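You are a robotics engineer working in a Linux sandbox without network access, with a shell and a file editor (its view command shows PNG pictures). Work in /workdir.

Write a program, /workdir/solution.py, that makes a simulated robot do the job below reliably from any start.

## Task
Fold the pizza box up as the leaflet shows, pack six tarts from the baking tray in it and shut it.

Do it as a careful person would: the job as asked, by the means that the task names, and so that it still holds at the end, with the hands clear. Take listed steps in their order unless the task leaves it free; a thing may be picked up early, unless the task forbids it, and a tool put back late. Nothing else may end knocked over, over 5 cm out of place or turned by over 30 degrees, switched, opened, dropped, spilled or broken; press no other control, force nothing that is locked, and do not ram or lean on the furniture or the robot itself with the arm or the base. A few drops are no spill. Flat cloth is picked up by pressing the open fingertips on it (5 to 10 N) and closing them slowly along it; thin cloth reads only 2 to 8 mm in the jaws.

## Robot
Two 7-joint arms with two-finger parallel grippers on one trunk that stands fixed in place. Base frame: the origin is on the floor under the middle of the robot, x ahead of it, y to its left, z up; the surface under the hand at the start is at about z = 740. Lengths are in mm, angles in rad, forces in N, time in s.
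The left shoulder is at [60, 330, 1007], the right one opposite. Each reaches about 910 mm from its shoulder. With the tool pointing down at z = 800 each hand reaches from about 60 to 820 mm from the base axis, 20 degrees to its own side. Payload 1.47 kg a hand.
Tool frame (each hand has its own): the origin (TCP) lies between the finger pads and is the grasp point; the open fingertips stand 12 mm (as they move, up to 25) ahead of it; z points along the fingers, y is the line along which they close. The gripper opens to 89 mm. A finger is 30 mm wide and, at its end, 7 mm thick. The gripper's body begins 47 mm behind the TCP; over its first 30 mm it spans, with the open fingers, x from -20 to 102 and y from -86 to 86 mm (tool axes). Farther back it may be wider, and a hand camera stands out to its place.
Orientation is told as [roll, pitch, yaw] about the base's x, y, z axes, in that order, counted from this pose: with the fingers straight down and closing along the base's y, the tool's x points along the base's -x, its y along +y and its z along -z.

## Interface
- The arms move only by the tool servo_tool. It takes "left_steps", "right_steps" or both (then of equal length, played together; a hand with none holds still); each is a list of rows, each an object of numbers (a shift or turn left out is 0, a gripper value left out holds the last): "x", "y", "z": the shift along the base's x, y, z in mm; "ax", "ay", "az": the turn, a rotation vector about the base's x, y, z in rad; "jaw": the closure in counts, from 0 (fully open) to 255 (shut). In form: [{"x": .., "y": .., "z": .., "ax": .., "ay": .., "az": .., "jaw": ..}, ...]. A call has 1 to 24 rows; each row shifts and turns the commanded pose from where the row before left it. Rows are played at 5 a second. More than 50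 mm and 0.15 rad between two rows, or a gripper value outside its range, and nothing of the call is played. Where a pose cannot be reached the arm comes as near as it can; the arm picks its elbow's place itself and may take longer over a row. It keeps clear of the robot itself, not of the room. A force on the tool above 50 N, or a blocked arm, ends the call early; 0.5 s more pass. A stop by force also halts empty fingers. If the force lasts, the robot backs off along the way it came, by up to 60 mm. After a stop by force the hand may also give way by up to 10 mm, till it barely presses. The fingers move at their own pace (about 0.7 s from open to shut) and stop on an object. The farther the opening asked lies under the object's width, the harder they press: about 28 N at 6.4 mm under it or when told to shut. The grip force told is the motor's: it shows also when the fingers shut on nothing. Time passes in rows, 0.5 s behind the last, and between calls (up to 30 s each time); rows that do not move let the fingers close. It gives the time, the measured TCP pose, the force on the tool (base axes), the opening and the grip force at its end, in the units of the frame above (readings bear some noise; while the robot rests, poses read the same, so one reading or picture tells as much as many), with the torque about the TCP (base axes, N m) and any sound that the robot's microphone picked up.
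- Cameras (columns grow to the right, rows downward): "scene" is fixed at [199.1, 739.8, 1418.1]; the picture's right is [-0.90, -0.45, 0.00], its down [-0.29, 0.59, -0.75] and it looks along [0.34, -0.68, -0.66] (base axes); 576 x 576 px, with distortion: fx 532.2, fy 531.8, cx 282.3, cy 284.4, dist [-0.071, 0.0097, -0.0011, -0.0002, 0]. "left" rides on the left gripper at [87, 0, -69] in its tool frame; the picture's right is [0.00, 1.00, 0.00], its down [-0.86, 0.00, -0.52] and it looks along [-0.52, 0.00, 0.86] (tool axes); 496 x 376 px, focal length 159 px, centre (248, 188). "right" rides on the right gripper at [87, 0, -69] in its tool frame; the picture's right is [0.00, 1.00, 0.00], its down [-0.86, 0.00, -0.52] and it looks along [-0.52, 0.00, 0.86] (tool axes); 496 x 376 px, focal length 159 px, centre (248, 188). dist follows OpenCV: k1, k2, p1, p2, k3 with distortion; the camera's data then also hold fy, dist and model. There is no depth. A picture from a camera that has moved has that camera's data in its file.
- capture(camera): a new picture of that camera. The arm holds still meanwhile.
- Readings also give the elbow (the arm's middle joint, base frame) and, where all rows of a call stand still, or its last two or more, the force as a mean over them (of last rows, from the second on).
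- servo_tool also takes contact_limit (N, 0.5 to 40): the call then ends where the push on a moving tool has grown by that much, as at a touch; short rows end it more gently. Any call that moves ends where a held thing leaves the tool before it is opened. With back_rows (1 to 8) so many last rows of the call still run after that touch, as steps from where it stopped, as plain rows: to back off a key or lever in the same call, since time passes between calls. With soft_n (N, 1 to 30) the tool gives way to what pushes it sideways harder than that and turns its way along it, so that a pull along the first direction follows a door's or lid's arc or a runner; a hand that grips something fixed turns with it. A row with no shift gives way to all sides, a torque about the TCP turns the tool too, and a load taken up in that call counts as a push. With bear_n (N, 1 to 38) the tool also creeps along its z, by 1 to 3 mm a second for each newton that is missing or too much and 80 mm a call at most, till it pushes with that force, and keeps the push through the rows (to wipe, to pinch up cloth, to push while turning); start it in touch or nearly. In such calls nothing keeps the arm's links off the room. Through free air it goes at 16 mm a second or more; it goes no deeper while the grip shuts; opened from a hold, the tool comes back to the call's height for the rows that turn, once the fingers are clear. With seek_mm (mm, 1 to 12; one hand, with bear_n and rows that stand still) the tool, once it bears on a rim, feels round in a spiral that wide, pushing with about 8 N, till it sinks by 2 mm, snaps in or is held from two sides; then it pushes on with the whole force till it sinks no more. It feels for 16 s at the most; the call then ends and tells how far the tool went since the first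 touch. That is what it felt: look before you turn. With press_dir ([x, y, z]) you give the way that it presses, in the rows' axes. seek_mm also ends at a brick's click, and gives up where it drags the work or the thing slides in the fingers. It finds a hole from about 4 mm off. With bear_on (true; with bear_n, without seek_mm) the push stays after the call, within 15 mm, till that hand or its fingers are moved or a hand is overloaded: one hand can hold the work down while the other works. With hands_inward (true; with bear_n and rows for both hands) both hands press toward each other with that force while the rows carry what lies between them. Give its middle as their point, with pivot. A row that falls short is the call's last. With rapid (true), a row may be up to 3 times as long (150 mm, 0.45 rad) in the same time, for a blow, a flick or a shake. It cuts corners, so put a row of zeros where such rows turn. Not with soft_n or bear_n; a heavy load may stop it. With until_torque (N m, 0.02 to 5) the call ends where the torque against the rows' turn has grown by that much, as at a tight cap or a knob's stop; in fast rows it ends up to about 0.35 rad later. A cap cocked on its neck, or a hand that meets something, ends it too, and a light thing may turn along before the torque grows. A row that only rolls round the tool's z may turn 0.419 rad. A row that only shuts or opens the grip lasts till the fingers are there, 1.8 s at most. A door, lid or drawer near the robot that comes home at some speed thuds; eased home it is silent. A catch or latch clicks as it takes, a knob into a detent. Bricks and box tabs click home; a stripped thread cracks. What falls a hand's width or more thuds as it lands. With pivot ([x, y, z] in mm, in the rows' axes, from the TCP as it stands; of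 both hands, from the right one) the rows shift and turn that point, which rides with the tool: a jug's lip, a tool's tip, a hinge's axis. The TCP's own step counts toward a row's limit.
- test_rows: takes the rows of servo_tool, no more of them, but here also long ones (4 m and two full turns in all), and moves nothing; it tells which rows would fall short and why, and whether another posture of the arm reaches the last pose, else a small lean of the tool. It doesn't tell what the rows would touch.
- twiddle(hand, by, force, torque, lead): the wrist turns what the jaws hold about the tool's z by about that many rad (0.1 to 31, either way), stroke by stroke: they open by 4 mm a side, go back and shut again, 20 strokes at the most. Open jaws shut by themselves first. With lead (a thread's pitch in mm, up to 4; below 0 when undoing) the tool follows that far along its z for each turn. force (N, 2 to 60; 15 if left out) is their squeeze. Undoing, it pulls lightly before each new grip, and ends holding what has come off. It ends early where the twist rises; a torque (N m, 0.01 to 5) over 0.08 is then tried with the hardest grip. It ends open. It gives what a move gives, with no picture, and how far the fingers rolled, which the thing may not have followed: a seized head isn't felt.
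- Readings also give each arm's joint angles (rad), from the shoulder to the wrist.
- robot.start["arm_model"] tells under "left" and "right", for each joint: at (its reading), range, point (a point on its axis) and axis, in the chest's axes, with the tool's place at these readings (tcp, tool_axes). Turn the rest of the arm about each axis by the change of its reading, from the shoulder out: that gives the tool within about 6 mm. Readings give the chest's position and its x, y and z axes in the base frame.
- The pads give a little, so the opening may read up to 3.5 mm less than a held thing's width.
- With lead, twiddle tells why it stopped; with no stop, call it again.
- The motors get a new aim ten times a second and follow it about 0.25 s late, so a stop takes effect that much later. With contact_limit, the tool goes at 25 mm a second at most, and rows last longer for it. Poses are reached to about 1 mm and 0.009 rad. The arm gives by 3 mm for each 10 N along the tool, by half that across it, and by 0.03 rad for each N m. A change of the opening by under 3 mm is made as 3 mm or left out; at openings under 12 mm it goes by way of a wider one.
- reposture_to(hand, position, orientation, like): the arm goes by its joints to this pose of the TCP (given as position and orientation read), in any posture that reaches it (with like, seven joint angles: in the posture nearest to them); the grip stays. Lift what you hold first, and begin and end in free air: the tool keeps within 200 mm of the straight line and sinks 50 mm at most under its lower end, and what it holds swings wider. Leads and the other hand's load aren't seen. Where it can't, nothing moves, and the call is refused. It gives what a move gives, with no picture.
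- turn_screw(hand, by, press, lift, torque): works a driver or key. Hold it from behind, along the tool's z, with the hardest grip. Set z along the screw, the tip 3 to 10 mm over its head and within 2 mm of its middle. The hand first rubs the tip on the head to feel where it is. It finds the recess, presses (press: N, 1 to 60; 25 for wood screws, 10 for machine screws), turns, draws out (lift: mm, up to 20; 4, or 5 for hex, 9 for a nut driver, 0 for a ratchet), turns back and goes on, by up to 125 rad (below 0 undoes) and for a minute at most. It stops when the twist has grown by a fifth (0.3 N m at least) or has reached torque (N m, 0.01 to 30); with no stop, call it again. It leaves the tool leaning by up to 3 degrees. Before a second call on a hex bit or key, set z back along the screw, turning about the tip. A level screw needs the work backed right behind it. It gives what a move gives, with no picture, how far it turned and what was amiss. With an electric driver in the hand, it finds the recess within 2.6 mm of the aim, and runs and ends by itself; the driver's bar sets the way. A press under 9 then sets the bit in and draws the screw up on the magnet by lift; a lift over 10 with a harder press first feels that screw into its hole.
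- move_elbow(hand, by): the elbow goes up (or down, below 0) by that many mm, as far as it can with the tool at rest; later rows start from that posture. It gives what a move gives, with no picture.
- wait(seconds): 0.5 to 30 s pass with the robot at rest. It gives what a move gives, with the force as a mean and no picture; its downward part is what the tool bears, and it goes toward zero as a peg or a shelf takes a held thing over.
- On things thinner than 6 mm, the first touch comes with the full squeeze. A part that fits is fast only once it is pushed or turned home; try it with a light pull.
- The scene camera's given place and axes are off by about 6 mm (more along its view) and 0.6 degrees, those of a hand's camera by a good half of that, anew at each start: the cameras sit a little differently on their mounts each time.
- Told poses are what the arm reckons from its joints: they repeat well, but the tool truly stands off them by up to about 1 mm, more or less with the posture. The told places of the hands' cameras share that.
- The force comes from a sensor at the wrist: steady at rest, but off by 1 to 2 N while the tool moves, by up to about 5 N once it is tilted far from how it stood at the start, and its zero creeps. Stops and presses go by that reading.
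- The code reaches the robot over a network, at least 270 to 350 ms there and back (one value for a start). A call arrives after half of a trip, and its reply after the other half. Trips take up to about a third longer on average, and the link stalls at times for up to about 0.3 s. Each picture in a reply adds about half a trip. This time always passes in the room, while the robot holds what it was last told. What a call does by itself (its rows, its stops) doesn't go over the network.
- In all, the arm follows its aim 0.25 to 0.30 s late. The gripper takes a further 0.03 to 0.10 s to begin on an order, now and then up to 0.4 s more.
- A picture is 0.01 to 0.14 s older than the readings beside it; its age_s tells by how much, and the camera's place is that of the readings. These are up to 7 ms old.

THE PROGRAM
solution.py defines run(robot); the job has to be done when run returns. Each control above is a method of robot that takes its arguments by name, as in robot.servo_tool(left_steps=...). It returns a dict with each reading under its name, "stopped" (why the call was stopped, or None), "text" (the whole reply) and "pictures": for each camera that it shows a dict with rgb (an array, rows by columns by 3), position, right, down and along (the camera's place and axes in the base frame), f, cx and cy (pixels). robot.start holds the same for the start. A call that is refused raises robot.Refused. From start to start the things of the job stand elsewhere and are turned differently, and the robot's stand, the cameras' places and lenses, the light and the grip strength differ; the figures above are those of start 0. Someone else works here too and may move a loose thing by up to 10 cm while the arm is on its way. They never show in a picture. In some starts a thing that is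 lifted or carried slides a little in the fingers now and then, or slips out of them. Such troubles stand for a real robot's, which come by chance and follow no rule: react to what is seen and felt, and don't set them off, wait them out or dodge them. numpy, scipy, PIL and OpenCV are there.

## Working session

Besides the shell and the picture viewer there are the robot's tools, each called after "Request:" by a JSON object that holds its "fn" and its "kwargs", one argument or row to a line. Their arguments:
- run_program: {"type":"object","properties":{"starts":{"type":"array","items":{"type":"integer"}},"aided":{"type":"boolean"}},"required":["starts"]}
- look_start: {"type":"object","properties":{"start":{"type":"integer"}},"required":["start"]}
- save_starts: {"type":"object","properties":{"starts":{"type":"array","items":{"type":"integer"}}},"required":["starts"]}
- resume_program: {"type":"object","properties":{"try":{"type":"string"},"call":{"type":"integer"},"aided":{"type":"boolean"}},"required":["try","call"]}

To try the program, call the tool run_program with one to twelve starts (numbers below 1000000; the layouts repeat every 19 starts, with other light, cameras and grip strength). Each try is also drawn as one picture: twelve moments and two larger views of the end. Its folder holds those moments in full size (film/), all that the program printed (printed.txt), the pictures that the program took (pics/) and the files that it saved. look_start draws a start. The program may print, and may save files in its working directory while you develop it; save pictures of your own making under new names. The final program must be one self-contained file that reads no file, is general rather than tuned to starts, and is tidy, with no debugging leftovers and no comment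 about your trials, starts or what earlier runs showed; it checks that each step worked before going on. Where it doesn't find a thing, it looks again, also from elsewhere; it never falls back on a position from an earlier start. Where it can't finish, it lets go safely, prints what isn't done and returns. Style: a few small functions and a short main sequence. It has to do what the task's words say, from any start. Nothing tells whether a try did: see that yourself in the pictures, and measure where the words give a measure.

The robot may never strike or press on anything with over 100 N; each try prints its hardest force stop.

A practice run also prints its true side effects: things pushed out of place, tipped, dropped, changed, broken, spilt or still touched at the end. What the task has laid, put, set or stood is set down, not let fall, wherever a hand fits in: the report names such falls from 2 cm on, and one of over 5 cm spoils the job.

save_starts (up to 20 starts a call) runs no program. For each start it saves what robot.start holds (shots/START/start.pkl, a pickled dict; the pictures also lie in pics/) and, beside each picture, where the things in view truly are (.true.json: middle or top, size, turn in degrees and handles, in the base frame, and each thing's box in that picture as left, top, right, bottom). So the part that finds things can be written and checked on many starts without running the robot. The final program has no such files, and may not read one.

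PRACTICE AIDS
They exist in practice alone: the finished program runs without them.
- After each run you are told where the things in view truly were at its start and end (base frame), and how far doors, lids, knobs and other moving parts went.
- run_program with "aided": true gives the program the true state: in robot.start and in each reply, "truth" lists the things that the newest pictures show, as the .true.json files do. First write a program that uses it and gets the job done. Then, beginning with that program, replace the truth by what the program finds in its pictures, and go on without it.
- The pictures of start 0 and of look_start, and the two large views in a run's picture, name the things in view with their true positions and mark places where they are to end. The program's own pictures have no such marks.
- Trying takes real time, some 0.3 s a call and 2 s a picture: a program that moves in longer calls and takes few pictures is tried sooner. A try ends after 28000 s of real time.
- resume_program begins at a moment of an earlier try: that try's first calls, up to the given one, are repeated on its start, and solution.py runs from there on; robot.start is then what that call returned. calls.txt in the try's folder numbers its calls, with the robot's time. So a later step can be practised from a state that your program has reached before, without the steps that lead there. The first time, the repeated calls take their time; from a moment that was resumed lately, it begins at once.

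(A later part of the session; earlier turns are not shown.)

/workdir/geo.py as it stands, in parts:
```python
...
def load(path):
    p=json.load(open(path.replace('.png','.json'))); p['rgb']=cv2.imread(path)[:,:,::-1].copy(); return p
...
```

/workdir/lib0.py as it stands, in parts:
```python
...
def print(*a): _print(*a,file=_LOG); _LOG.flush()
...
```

View /workdir/tmp/a.png

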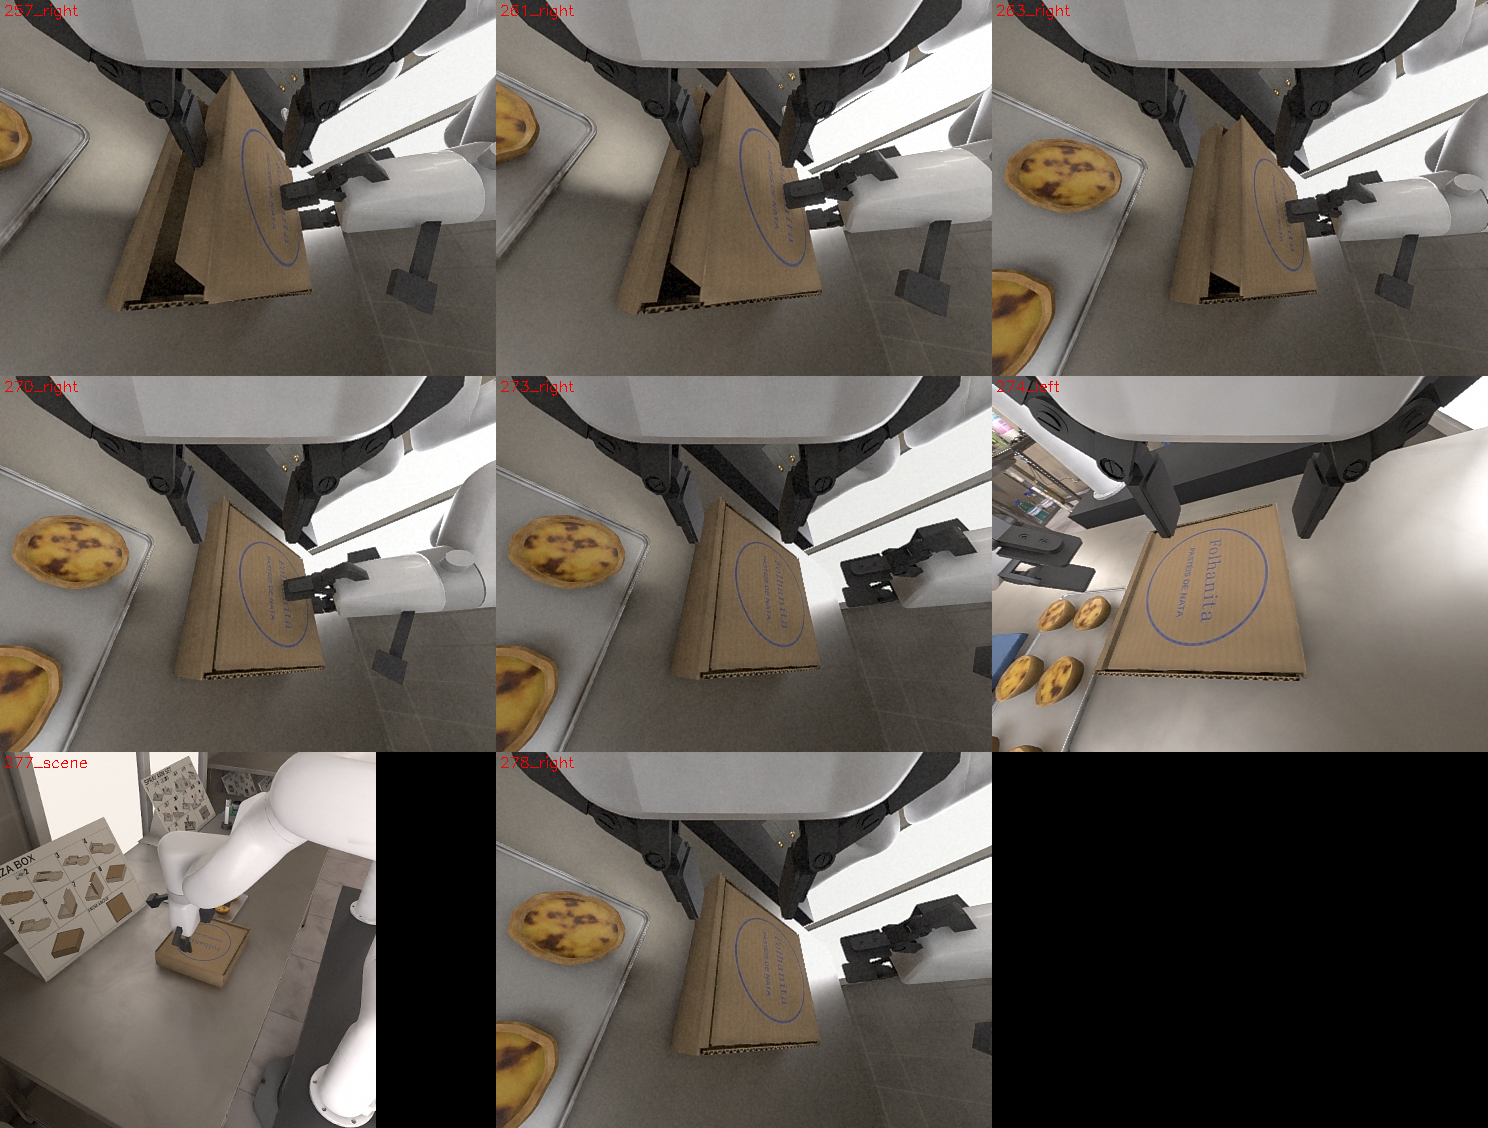

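```bash
cd /workdir; cat > lay.py <<'E'
import json,glob,pickle,numpy as np
def layout(s):
    T={}
    for f in glob.glob(f'/workdir/shots/{s}/pics/*.true.json'):
        for t in json.load(open(f))['things']: T[(t['name'],tuple(t.get('centre',t.get('top'))))]=t
    g=lambda n:([t for k,t in T.items() if k[0]==n]+[None])[0]
    return g('pizza box'),g('baking tray'),np.array([k[1] for k in T if k[0]=='tart']),T
def start(s): return pickle.load(open(f'/workdir/shots/{s}/start.pkl','rb'))
E
python3 - <<'E'
from lay import *
import cv2
ims=[]
for s in range(19):
    st=start(s); box,tray,tarts,T=layout(s)
    d=np.hypot(tarts[:,0]-60,tarts[:,1]+330)
    print(s,box and (box['centre'][:2],box['yaw']),'tray',tray and (tray['centre'][:2],tray['yaw']),'tarts',len(tarts),'x',tarts[:,0].min(),tarts[:,0].max(),'y',tarts[:,1].min(),tarts[:,1].max(),'dist',np.sort(d).round()[-3:],'chest',st['chest position'],'f',st['pictures']['left']['f'],st['pictures']['left'].get('dist'))
    ims.append(cv2.resize(st['pictures']['left']['rgb'][::-1,::-1,::-1],None,fx=.75,fy=.75,interpolation=cv2.INTER_AREA))
ims.append(ims[0]*0)
cv2.imwrite('tmp/a.png',np.vstack([np.hstack(ims[i:i+5]) for i in range(0,20,5)]))
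print({k:v for k,v in st['pictures']['left'].items() if k!='rgb'})
E
```

```text
0 ([590.0, 131.0], 0.0) tray ([576.0, -162.0], 89.0) tarts 6 x 491.0 661.0 y -205.0 -118.0 dist [558. 612. 636.] chest [-0.1, 0.1, 1007.0] f 158.6 None
1 ([528.0, 202.0], 25.0) tray ([550.0, -118.0], 91.0) tarts 6 x 465.0 635.0 y -161.0 -75.0 dist [551. 600. 627.] chest [-0.2, 0.0, 1007.0] f 158.6 None
2 ([503.0, 220.0], 5.0) tray None tarts 6 x 489.0 662.0 y -161.0 -67.0 dist [574. 628. 652.] chest [0.1, -0.0, 1007.0] f 158.6 None
3 ([647.0, 189.0], 1.0) tray ([579.0, -167.0], 92.0) tarts 6 x 494.0 664.0 y -211.0 -122.0 dist [557. 617. 637.] chest [0.1, -0.1, 1007.0] f 158.6 None
4 ([428.0, 122.0], 25.0) tray None tarts 6 x 519.0 699.0 y -253.0 -142.0 dist [582. 629. 658.] chest [0.1, 0.2, 1007.1] f 158.6 None
5 ([607.0, 254.0], 11.0) tray None tarts 6 x 574.0 744.0 y -114.0 -28.0 dist [669. 718. 746.] chest [0.1, -0.0, 1007.0] f 158.6 None
6 ([474.0, 272.0], 39.0) tray ([598.0, -14.0], 95.0) tarts 6 x 511.0 686.0 y -63.0 34.0 dist [643. 687. 717.] chest [0.0, -0.2, 1007.0] f 158.6 None
7 ([576.0, 196.0], -3.0) tray ([711.0, -121.0], 89.0) tarts 6 x 627.0 796.0 y -164.0 -79.0 dist [698. 754. 777.] chest [0.0, -0.1, 1006.9] f 158.6 None
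8 ([637.0, 188.0], -27.0) tray ([626.0, -164.0], 87.0) tarts 6 x 541.0 712.0 y -210.0 -119.0 dist [605. 659. 683.] chest [-0.0, 0.1, 1006.9] f 158.6 None
9 ([586.0, 153.0], 3.0) tray None tarts 6 x 539.0 711.0 y -206.0 -113.0 dist [606. 659. 683.] chest [0.2, -0.3, 1007.0] f 158.6 None
10 ([570.0, 161.0], 29.0) tray ([656.0, -143.0], 102.0) tarts 6 x 565.0 747.0 y -202.0 -85.0 dist [629. 706. 712.] chest [-0.0, 0.1, 1006.9] f 158.6 None
11 ([595.0, 336.0], -16.0) tray None tarts 6 x 502.0 675.0 y -61.0 33.0 dist [636. 676. 710.] chest [-0.0, 0.0, 1007.0] f 158.6 None
12 ([556.0, 210.0], -12.0) tray ([566.0, -117.0], 86.0) tarts 6 x 479.0 652.0 y -165.0 -69.0 dist [569. 609. 642.] chest [0.0, 0.1, 1006.8] f 158.6 None
13 ([558.0, 257.0], 8.0) tray None tarts 6 x 576.0 748.0 y -121.0 -31.0 dist [672. 715. 747.] chest [0.1, -0.2, 1007.1] f 158.6 None
14 ([558.0, 186.0], -12.0) tray None tarts 6 x 492.0 667.0 y -162.0 -64.0 dist [583. 622. 656.] chest [-0.1, -0.1, 1007.0] f 158.6 None
15 ([562.0, 205.0], -23.0) tray None tarts 6 x 528.0 698.0 y -168.0 -79.0 dist [604. 660. 683.] chest [0.1, -0.0, 1007.0] f 158.6 None
16 ([528.0, 144.0], -20.0) tray ([590.0, -170.0], 93.0) tarts 6 x 504.0 676.0 y -215.0 -125.0 dist [565. 628. 645.] chest [0.1, -0.1, 1007.0] f 158.6 None
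17 ([575.0, 205.0], -23.0) tray ([582.0, -115.0], 92.0) tarts 6 x 497.0 667.0 y -159.0 -71.0 dist [581. 632. 658.] chest [-0.1, -0.0, 1007.1] f 158.6 None
18 ([562.0, 315.0], -16.0) tray ([563.0, -59.0], 86.0) tarts 6 x 476.0 649.0 y -105.0 -12.0 dist [594. 626. 665.] chest [-0.0, 0.1, 1007.0] f 158.6 None
{'position': array([ 337.6,  184.4, 1150.4]), 'right': array([-1.2e-03,  1.0e+00, -6.0e-04]), 'down': array([0.8564, 0.0013, 0.5163]), 'along': array([ 5.163e-01,  1.000e-04, -8.564e-01]), 'f': 158.6, 'cx': 248.0, 'cy': 188.0, 'age_s': 0.114}
```

View /workdir/tmp/a.png

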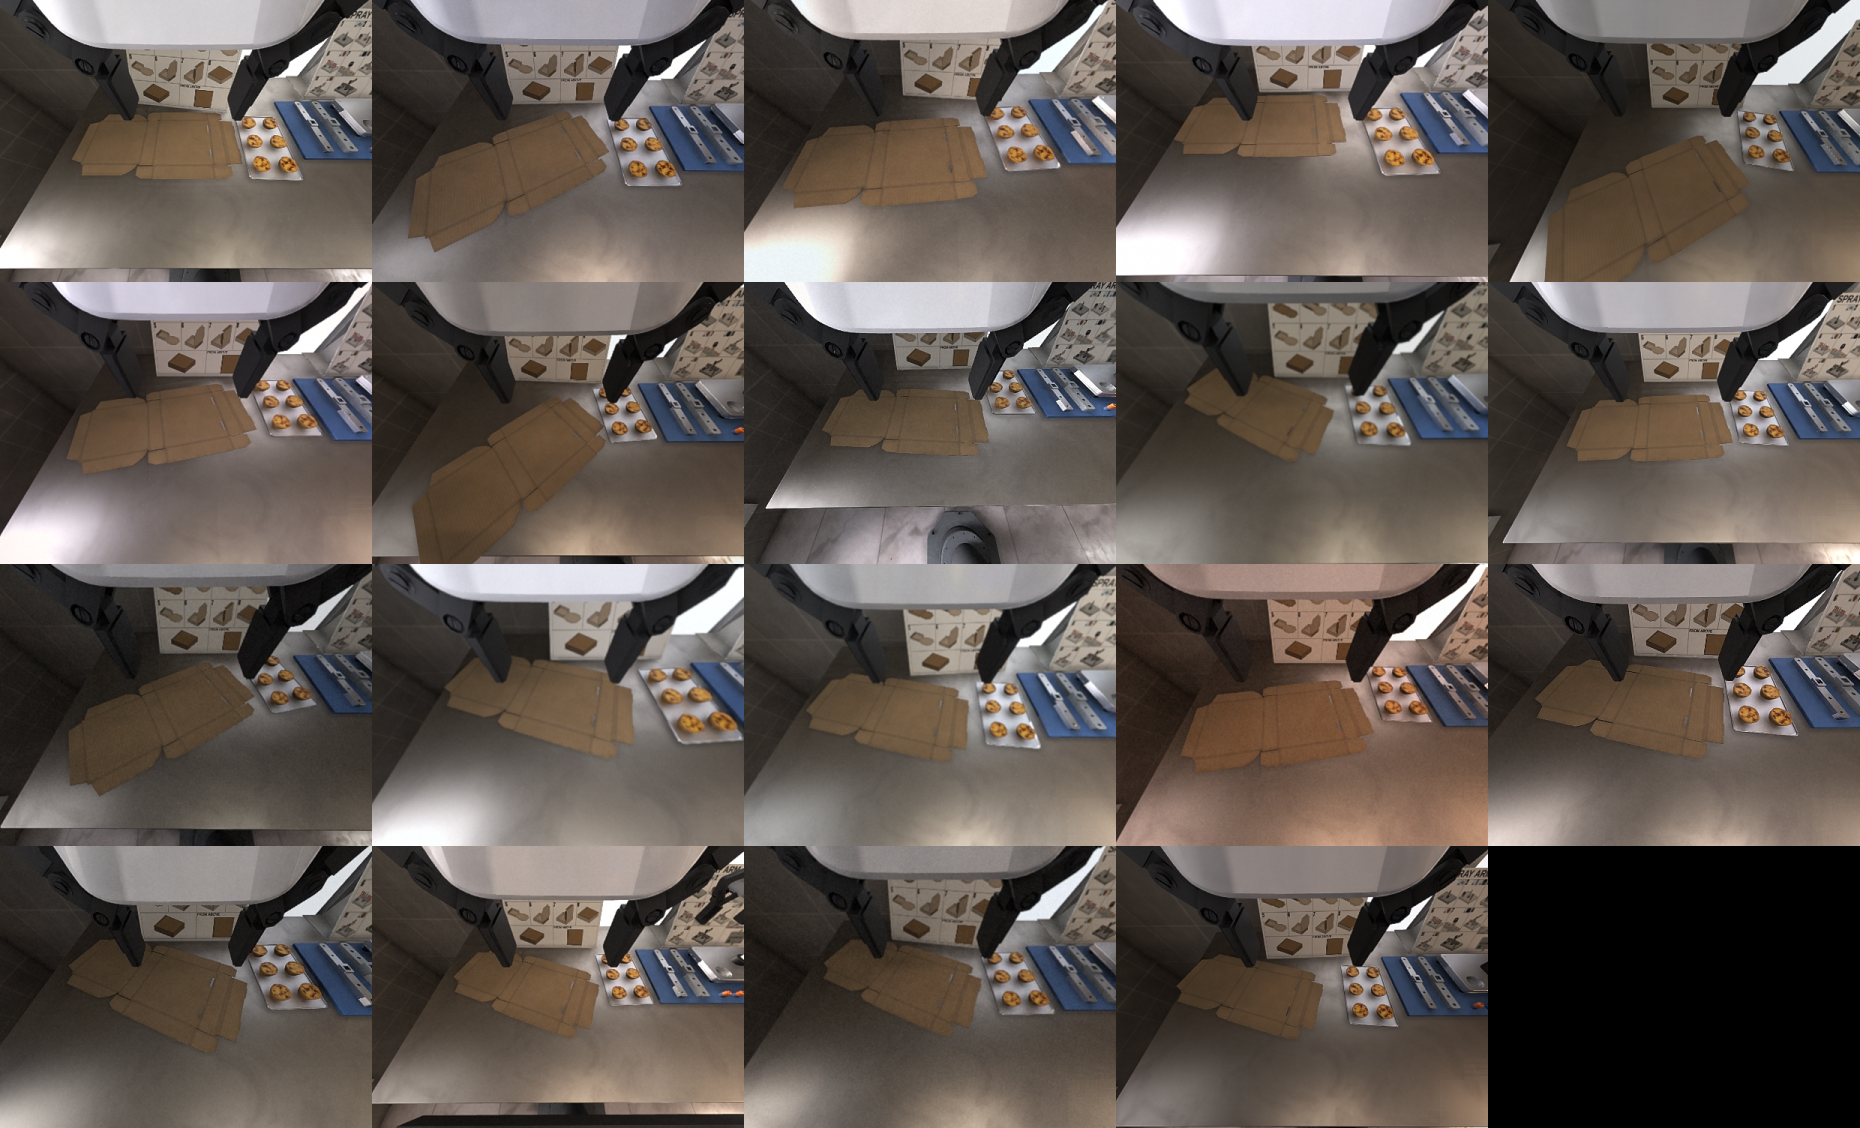

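```bash
cd /workdir; python3 - <<'E'
from lay import *
import cv2
from scipy.spatial.transform import Rotation as Rot
np.set_printoptions(precision=2,suppress=True,linewidth=200)
R0=np.diag([-1.,1,-1])
ims=[]
for s in range(19):
    st=start(s); o=''
    for h in ('left','right'):
        p=st['pictures'][h]; R=Rot.from_euler('xyz',st[h+'_orientation']).as_matrix()@R0
        o+=' %s %s %s %s f%.0f'%(h,R.T@(p['position']-np.array(st[h+'_position'])),R.T@p['along'],R.T@p['right'],p['f'])
    print(s,o)
    im=cv2.GaussianBlur(st['pictures']['left']['rgb'][::-1,::-1].astype('f4'),(0,0),0.8)
    c=np.log((im[...,0]+6)/(im[...,2]+6)); c-=np.median(c)
    ims.append(cv2.applyColorMap(cv2.resize(np.clip((c+0.3)*200,0,255).astype('u1'),None,fx=.75,fy=.75,interpolation=cv2.INTER_AREA),cv2.COLORMAP_TURBO))
ims.append(ims[0]*0)
cv2.imwrite('tmp/a.png',np.vstack([np.hstack(ims[i:i+5]) for i in range(0,20,5)]))
E
```

```text
0  left [ 86.7    0.51 -69.9 ] [-0.52 -0.    0.86] [-0.  1.  0.] f159 right [ 86.66  -0.6  -68.77] [-0.52  0.    0.86] [ 0.  1. -0.] f159
1  left [ 86.9  -0.1 -70.3] [-0.52  0.    0.86] [0. 1. 0.] f159 right [ 86.26   0.34 -68.77] [-0.52 -0.    0.86] [-0.  1.  0.] f159
2  left [ 86.8   -0.29 -70.5 ] [-0.52 -0.    0.86] [-0.  1.  0.] f159 right [ 85.96   0.2  -68.27] [-0.52 -0.    0.86] [-0.  1. -0.] f159
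3  left [ 86.6    0.07 -69.8 ] [-0.52  0.    0.86] [ 0.  1. -0.] f159 right [ 86.96   0.2  -68.77] [-0.52  0.    0.86] [ 0.  1. -0.] f159
4  left [ 86.8   -0.14 -70.2 ] [-0.52  0.    0.86] [ 0.  1. -0.] f159 right [ 86.66   0.9  -68.27] [-0.52 -0.    0.86] [0. 1. 0.] f159
5  left [ 86.9   -0.33 -69.9 ] [-0.52 -0.    0.86] [-0.  1. -0.] f159 right [ 86.     0.13 -68.7 ] [-0.52  0.    0.86] [ 0.  1. -0.] f159
6  left [ 86.86  -0.36 -70.17] [-0.52  0.    0.86] [ 0.  1. -0.] f159 right [ 85.8   0.2 -68.2] [-0.52  0.    0.86] [0. 1. 0.] f159
7  left [ 86.7   0.4 -70. ] [-0.52  0.    0.86] [0. 1. 0.] f159 right [ 87.2  -0.3 -68.4] [-0.52  0.    0.86] [ 0.  1. -0.] f159
8  left [ 86.5   -0.03 -70.3 ] [-0.52 -0.    0.86] [-0.  1. -0.] f159 right [ 86.04  -0.2  -68.73] [-0.52 -0.    0.85] [-0.  1.  0.] f159
9  left [ 86.5   0.1 -70.4] [-0.52 -0.    0.85] [-0.  1.  0.] f159 right [ 86.6    0.96 -68.4 ] [-0.52 -0.    0.85] [-0.  1. -0.] f159
10  left [ 86.7  -0.1 -70.4] [-0.52  0.    0.86] [ 0.  1. -0.] f159 right [ 86.5   -0.53 -68.7 ] [-0.52  0.    0.86] [-0.  1. -0.] f159
11  left [ 87.    -0.07 -70.2 ] [-0.52 -0.    0.86] [0. 1. 0.] f159 right [ 86.1  -0.7 -68.3] [-0.52 -0.    0.85] [0. 1. 0.] f159
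12  left [ 86.74  -0.13 -69.93] [-0.52 -0.    0.86] [-0.  1.  0.] f159 right [ 86.2   0.1 -68.5] [-0.52  0.    0.86] [0. 1. 0.] f159
13  left [ 86.2   -0.13 -70.3 ] [-0.52 -0.    0.86] [-0.  1.  0.] f159 right [ 86.66   0.6  -68.17] [-0.52  0.    0.86] [ 0.  1. -0.] f159
14  left [ 86.47  -0.4  -70.01] [-0.52 -0.    0.86] [0. 1. 0.] f159 right [ 86.9    0.42 -68.4 ] [-0.52  0.    0.86] [0. 1. 0.] f159
15  left [ 86.1  -0.3 -69.4] [-0.52  0.    0.86] [ 0.  1. -0.] f159 right [ 86.43   0.5  -68.39] [-0.52  0.    0.86] [ 0.  1. -0.] f159
16  left [ 86.76  -0.1  -70.17] [-0.52 -0.    0.86] [-0.  1.  0.] f159 right [ 86.9  -0.3 -68.7] [-0.52 -0.    0.86] [-0.  1.  0.] f159
17  left [ 87.    0.2 -69.7] [-0.52 -0.    0.86] [-0.  1. -0.] f159 right [ 86.4   -0.39 -68.6 ] [-0.52 -0.    0.86] [-0.  1. -0.] f159
18  left [ 87.1    0.17 -70.3 ] [-0.52 -0.    0.86] [-0.  1.  0.] f159 right [ 86.4  -0.3 -68.3] [-0.52 -0.    0.86] [-0.  1.  0.] f159
```

View /workdir/tmp/a.png

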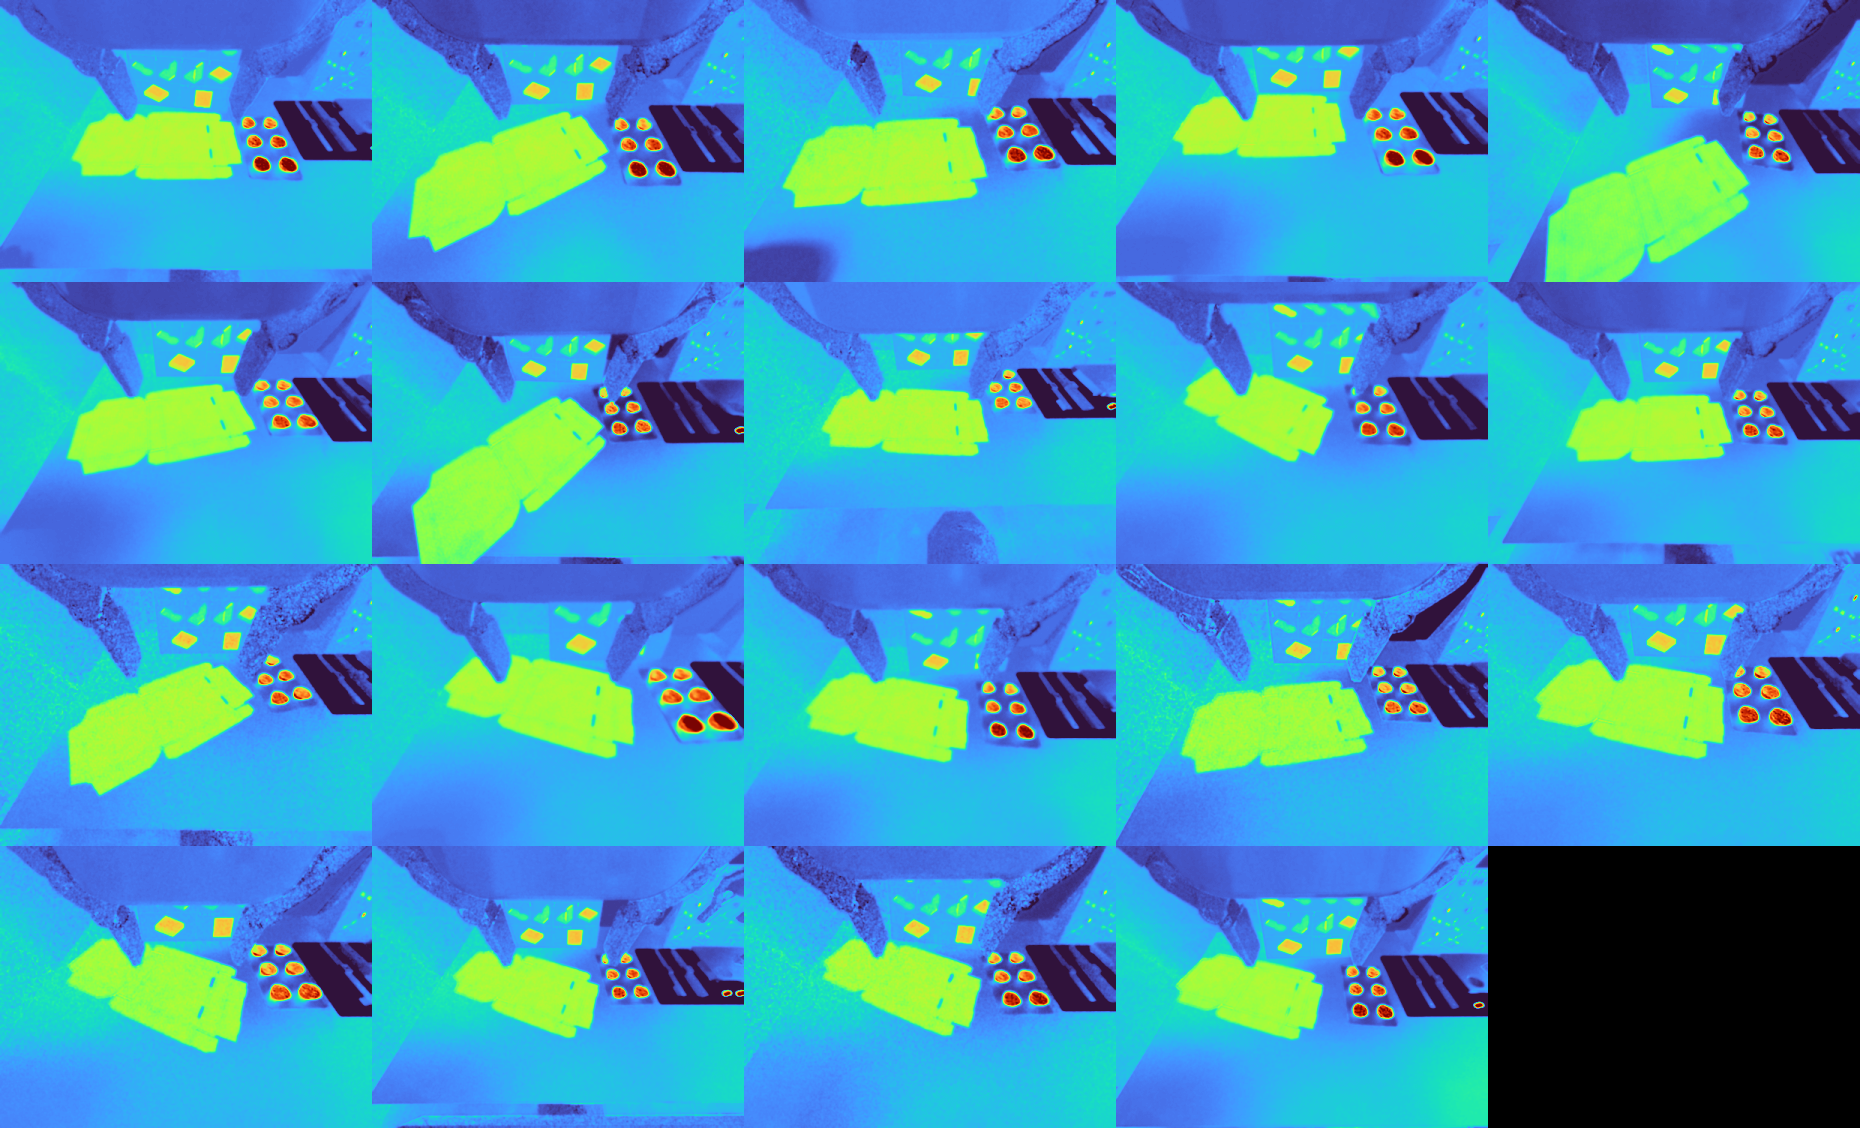

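```bash
cd /workdir; cat runs/048*/log.txt | sed -E "s/ ?(LF|RF|WT|IW|LB|RB|LS|RS|FW)=[-0-9.]*//g" | cut -c1-170; echo; cat runs/041*/log.txt | sed -E "s/ ?(LF|RF|WT|IW|LB|RB|LS|RS|FW)=[-0-9.]*//g" | cut -c1-170
```

```text
153 l [446.4 437.2 986.1] e [0.  0.1 0.2] F [-0.1 -0.1 -0.1] w 70.0 q -0.1 -0.3 -0.7 2.6 1.2 1.2 -1.3   box 514 92 742 y-20 t0 | LW=1
153 r [481.   -1.1 779. ] e [ 1.  -1.1  0.3] F [ 0.1 -0.2  0.1] w 9.5 q 1.5 0.7 -0.9 1.9 0.8 0.9 0.5   box 514 92 742 y-20 t0 | LW=1
155 l [470.6 383.4 864.7] e [ 0.4 -0.5 -0.2] F [ 0.  -0.6  0.1] w 2.9 q -0.0 0.2 -0.6 2.6 1.6 1.3 -1.7   box 514 92 742 y-20 t0 |FL=-0.6
156 l [483.7 351.  898.4] e [-0.4  0.6  0.4] F [-0.6  1.5 -0.1] w 3.2 q -0.2 -0.3 0.2 2.7 0.5 0.3 0.5   box 514 91 742 y-20 t0 |FL=-0.6 LID=2.6 LW=57.8
[0.15, -0.12, -0.16] [ 0.5 -1.5 -0.3]
157 l [529.6 334.3 898.5] e [-0.7  0.7  0.5] F [-1.   1.6  0.6] w 3.2 q -0.3 0.4 0.5 1.7 -0.4 1.5 1.8   box 515 91 742 y-20 t0 |FL=-0.6 LID=3.5 LW=118.8
[0.02, -0.05, -0.18] [ 0.5 -1.1 -0.3]
158 l [537.5 334.9 894.3] e [-0.4  0.8  0.1] F [-1.2  3.   1.3] w 3.2 q -0.3 0.6 0.5 1.5 -0.4 1.7 1.9   box 514 91 742 y-20 t0 |FL=-0.6 LID=3 LW=129.2
[0.08, -0.02, -0.22] [ 0.7 -2.  -0.3]
159 l [542.7 335.7 891.8] e [-0.9  0.5  1.3] F [-0.6  2.9  1.6] w 3.2 q -0.2 0.8 0.4 1.3 -0.4 1.9 1.9   box 514 91 742 y-20 t0 |FL=-0.6 LID=3.1 LW=137
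[0.02, -0.05, -0.12] [ 0.5 -2.1 -0.2]
160 l [548.8 337.4 887.4] e [0.1 0.4 1.1] F [-1.7  3.2  2.1] w 3.2 q -0.1 0.9 0.4 1.0 -0.3 2.1 2.0   box 515 91 742 y-20 t0 |FL=-0.6 LID=5 LW=143.8
[-0.12, -0.39, -0.49] [ 1.2 -2.8 -0.5]
box 515 91 742 y-20 t0 |FL=-0.6 LID=5 LW=143.8
162 cap left box 515 91 742 y-20 t0 |FL=-0.6 LID=5 LW=143.8
163 l [502.2 340.2 903.7] e [-0.4  0.9  0.7] F [0.8 1.9 1.1] w 2.9 q -0.5 -0.1 0.5 2.4 -0.1 0.8 1.3   box 514 92 742 y-20 t0 |FL=-0.6 LID=2.2 LW=86.1
164 l [502.2 340.1 903.8] e [-0.4  0.8  0.8] F [0.3 0.  0. ] w 30.1 q -0.5 -0.1 0.5 2.4 -0.1 0.8 1.3   box 514 92 742 y-20 t0 |FL=-0.6 LID=2.3 LW=85.5
165 l [ 489.9  325.2 1012.2] e [-0.6 -0.4  0.7] F [-0.1  0.   0.3] w 30.1 q -0.5 -0.3 0.5 2.2 0.0 1.1 1.2   box 514 92 742 y-20 t0 |FL=-0.6 LW=85.5
166 cap left box 514 92 742 y-20 t0 |FL=-0.6 LW=85.5
167 l [ 469.5  417.  1031.4] e [-0.5  0.7  0.5] F [0.2 0.  0.3] w 80.8 q -0.4 -0.1 0.0 2.0 0.3 1.4 -0.5   box 471 73 742 y0 t0 |FL=-0.6
167 r [471.1 -25.7 779.1] e [ 1.1 -0.7  0.4] F [ 0.3 -0.3 -0.1] w 9.5 q 1.4 0.6 -0.9 2.0 0.7 0.8 0.2   box 471 73 742 y0 t0 |FL=-0.6
168 l [470.  442.  953.4] e [0.  0.7 0.3] F [-0.1  0.   0.1] w 80.8 q -0.6 0.2 -0.1 1.9 0.7 1.6 -0.9   box 471 73 742 y0 t0 |FL=-0.6
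169 cap left box 471 73 742 y0 t0 |FL=-0.6
171 l [469.3 396.7 916.3] e [-0.7  0.5 -0.3] F [-0.1 -0.2  0.3] w 2.9 q -0.5 0.2 -0.1 2.1 0.7 1.5 -0.9   box 471 73 742 y0 t0 | LID=3.6
172 l [469.7 321.8 908. ] e [-0.3 -0.1 -0.1] F [-0.1 -1.  -0.7] w 3.2 q -0.0 0.3 0.6 2.1 -1.0 1.7 1.0   box 471 73 742 y0 t0 |FL=113.8 LID=5.3 LW=85.4 RW=86
173 l [470.3 355.9 932.4] e [ 0.3  1.1 -0.1] F [0.  0.2 0.2] w 2.9 q -0.3 -0.2 0.3 2.3 -0.1 1.0 0.1   box 470 73 742 y0 t0 |FL=60.6 LID=4
174 l [470.1 354.8 932.3] e [ 0.1  0.  -0.2] F [ 0.2 -0.3 -0.1] w 34.7 q -0.3 -0.2 0.3 2.3 -0.1 1.0 0.1   box 470 73 742 y0 t0 |FL=60 LID=4
175 l [ 469.8  342.5 1009.2] e [-0.2 -0.1 -0.3] F [ 0.   0.  -0.2] w 34.7 q -0.3 -0.2 0.3 2.2 -0.1 1.2 0.0   box 470 73 742 y0 t0 |FL=60
176 cap left box 470 73 742 y0 t0 |FL=60
177 cap scene box 470 73 742 y0 t0 |FL=60 LID=4

109 l [443.9 401.2 964. ] e [ 0.8  0.3 -0.7] F [-0.1  0.2  0.2] w 8.5 q -0.1 -0.3 -0.0 2.3 -0.0 1.1 -0.6   box 464 202 741 y6 t0 | LW=1.1
111 r [474.7 104.6 779.1] e [0.5 0.1 0.4] F [ 0.   0.  -0.2] w 9.5 q 1.4 0.8 -0.8 1.6 0.7 1.0 0.3   box 464 202 742 y6 t0 |
112 r [450.9 -33.3 778.8] e [ 0.9 -0.3  0.1] F [ 0.1  0.  -0.4] w 9.5 q 1.5 0.6 -0.9 2.1 0.7 0.8 0.2   box 450 65 742 y0 t0 |FL=0.7
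113 cap left box 451 65 742 y0 t0 |FL=0.7
114 r [451.  -42.9 778.2] e [ 1.   0.3 -0.4] F [ 0.1 -0.2 -0.2] w 9.5 q 1.3 0.4 -0.8 2.2 1.0 0.6 -0.2   box 450 62 767 y0 t14 |FL=0.7 LID=-1.4 LW=1.1
115 cap left box 450 62 767 y0 t14 |FL=0.7 LID=-1.4 LW=1.1
116 cap scene box 450 62 767 y0 t14 |FL=0.7 LID=-1.4 LW=1.1 RW=0.6
117 l [451.5 494.9 854.9] e [ 1.5  0.4 -0. ] F [-0.1 -0.1  0.4] w 80.5 q -0.7 0.8 -0.2 1.6 0.9 2.0 -1.2   box 450 62 767 y0 t14 |FL=0.7 LID=-1.4 RW=0.6
118 cap left box 450 62 767 y0 t14 |FL=0.7 LID=-1.4
120 cap left box 450 62 767 y0 t14 |FL=0.7 LID=-1.4 RW=0.6
121 l [451.  435.5 844.3] e [ 1.   0.1 -0.2] F [-0.5 -0.3  0.1] w 3.2 q -0.6 0.7 -0.2 1.8 0.9 1.9 -1.2   box 451 62 767 y0 t14 | LID=-1.6 RW=0.6
122 cap left box 451 62 768 y0 t14 | LID=-1.6 RW=0.6
123 l [450.2 430.5 860.7] e [ 0.2 -0.3 -0.6] F [-0.3 -0.5 -0.1] w 2.9 q -0.5 0.6 -0.3 1.9 0.9 1.8 -1.2   box 450 63 760 y0 t10 | LID=4.1 RW=0.6
123 r [451.  -39.6 779.6] e [1.  0.2 0.7] F [-0.3 -0.5  0.3] w 9.5 q 1.4 0.5 -0.8 2.2 0.8 0.6 -0.0   box 450 63 760 y0 t10 | LID=4.1 RW=0.6
124 l [450.5 425.3 864.9] e [ 0.5 -0.1 -0.2] F [-0.2  0.3 -0.3] w 3.2 q -0.4 0.5 -0.3 1.9 0.9 1.7 -1.1   box 450 64 752 y0 t5 | LID=8.3 RW=0.6
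124 r [450.9 -36.6 779.5] e [ 0.9 -0.2  0.6] F [-0.1 -0.7  0. ] w 9.5 q 1.5 0.5 -0.9 2.2 0.8 0.7 0.1   box 450 64 752 y0 t5 | LID=8.3 RW=0.6
125 l [451.  417.  866.4] e [ 1.   0.  -0.9] F [-0.1  1.1 -0.1] w 2.9 q -0.4 0.4 -0.3 2.0 0.8 1.6 -1.1   box 451 65 743 y0 t1 | LID=13 RW=0.6
125 r [451.1 -33.6 778.7] e [ 1.1 -0.6  0. ] F [-0.1 -1.7 -0.1] w 9.5 q 1.5 0.6 -0.9 2.1 0.7 0.8 0.2   box 451 65 743 y0 t1 | LID=13 RW=0.6
126 l [450.3 375.8 927.6] e [ 0.3 -0.1 -0.1] F [-0.1  0.9 -0.1] w 2.9 q -0.2 0.1 -0.3 2.2 0.7 1.4 -0.8   box 450 65 743 y0 t0 |FL=-0.9 LID=16.6 RW=0.6
126 r [451.  -33.1 778.9] e [ 1.  -0.1  0.2] F [-0.4 -1.3  0.1] w 9.5 q 1.5 0.6 -0.9 2.1 0.7 0.8 0.2   box 450 65 743 y0 t0 |FL=-0.9 LID=16.6 RW=0.6
127 l [450.8 320.7 974.9] e [ 0.8  0.2 -0.6] F [0.4 0.5 0.1] w 2.9 q -0.1 -0.2 -0.1 2.3 0.5 1.3 -0.5   box 450 65 743 y0 t0 |FL=-1 LID=17.1 RW=0.6
127 r [450.9 -33.2 778.8] e [ 0.9 -0.2  0.1] F [-0.2 -1.  -0.2] w 9.5 q 1.5 0.6 -0.9 2.1 0.7 0.8 0.2   box 450 65 743 y0 t0 |FL=-1 LID=17.1 RW=0.6
128 l [ 450.5  253.9 1007. ] e [ 0.5 -0.8 -0.3] F [0.7 0.7 0. ] w 2.9 q -0.1 -0.3 0.1 2.2 0.3 1.2 -0.1   box 450 65 743 y0 t0 |FL=-1.5 LID=17.8 RW=0.6
128 r [451.1 -33.1 779.1] e [ 1.1 -0.1  0.4] F [-0.9 -0.9 -0.2] w 9.5 q 1.5 0.6 -0.9 2.1 0.7 0.8 0.2   box 450 65 743 y0 t0 |FL=-1.5 LID=17.8 RW=0.6
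129 l [ 450.8  182.8 1020.4] e [ 0.8 -0.  -0.6] F [ 0.6  0.7 -0.1] w 2.9 q 0.0 -0.2 0.3 2.1 0.1 1.2 0.3   box 451 65 742 y0 t0 |FL=-1.5 LID=17.1 RW=0.6
129 r [451.1 -33.3 779. ] e [ 1.1 -0.3  0.3] F [-0.7 -0.8 -0.3] w 9.5 q 1.5 0.6 -0.9 2.1 0.7 0.8 0.2   box 451 65 742 y0 t0 |FL=-1.5 LID=17.1 RW=0.6
130 l [ 450.9  134.  1019. ] e [ 0.9 -0.  -0.5] F [ 1.1  0.6 -0.2] w 3.2 q 0.1 -0.1 0.4 2.0 -0.1 1.3 0.5   box 451 65 742 y0 t0 |FL=-1.4 LID=16 RW=0.6
130 r [451.1 -33.4 778.8] e [ 1.1 -0.4  0.1] F [-1.5 -0.7 -0.2] w 9.5 q 1.5 0.6 -0.9 2.1 0.7 0.8 0.2   box 451 65 742 y0 t0 |FL=-1.4 LID=16 RW=0.6
box 451 65 742 y0 t0 |FL=-1.3 LID=15.2 RW=0.6
132 l [451.  347.1 955.4] e [ 1.   0.  -0.8] F [0.3 0.2 0.6] w 3.2 q -0.2 -0.1 -0.2 2.2 0.6 1.3 -0.7   box 450 65 742 y0 t0 |FL=-1.1 LID=6.3 RW=0.6
133 l [450.8 346.8 955.3] e [ 0.8 -0.3 -0.9] F [-0.1 -0.3  0. ] w 59.2 q -0.2 -0.1 -0.2 2.2 0.6 1.3 -0.7   box 451 65 742 y0 t0 |FL=-0.9 LID=5.2 RW=0.6
134 l [ 450.4  385.5 1001.6] e [ 0.4 -0.1 -0.5] F [-0.2 -0.4 -0.2] w 59.2 q -0.2 -0.1 -0.3 2.1 0.6 1.5 -0.6   box 451 65 742 y0 t0 |FL=-0.7 LID=4.3
135 cap left box 451 65 742 y0 t0 |FL=-0.7 LID=4.3
136 cap scene box 451 65 742 y0 t0 |FL=-0.7 LID=4.3
```

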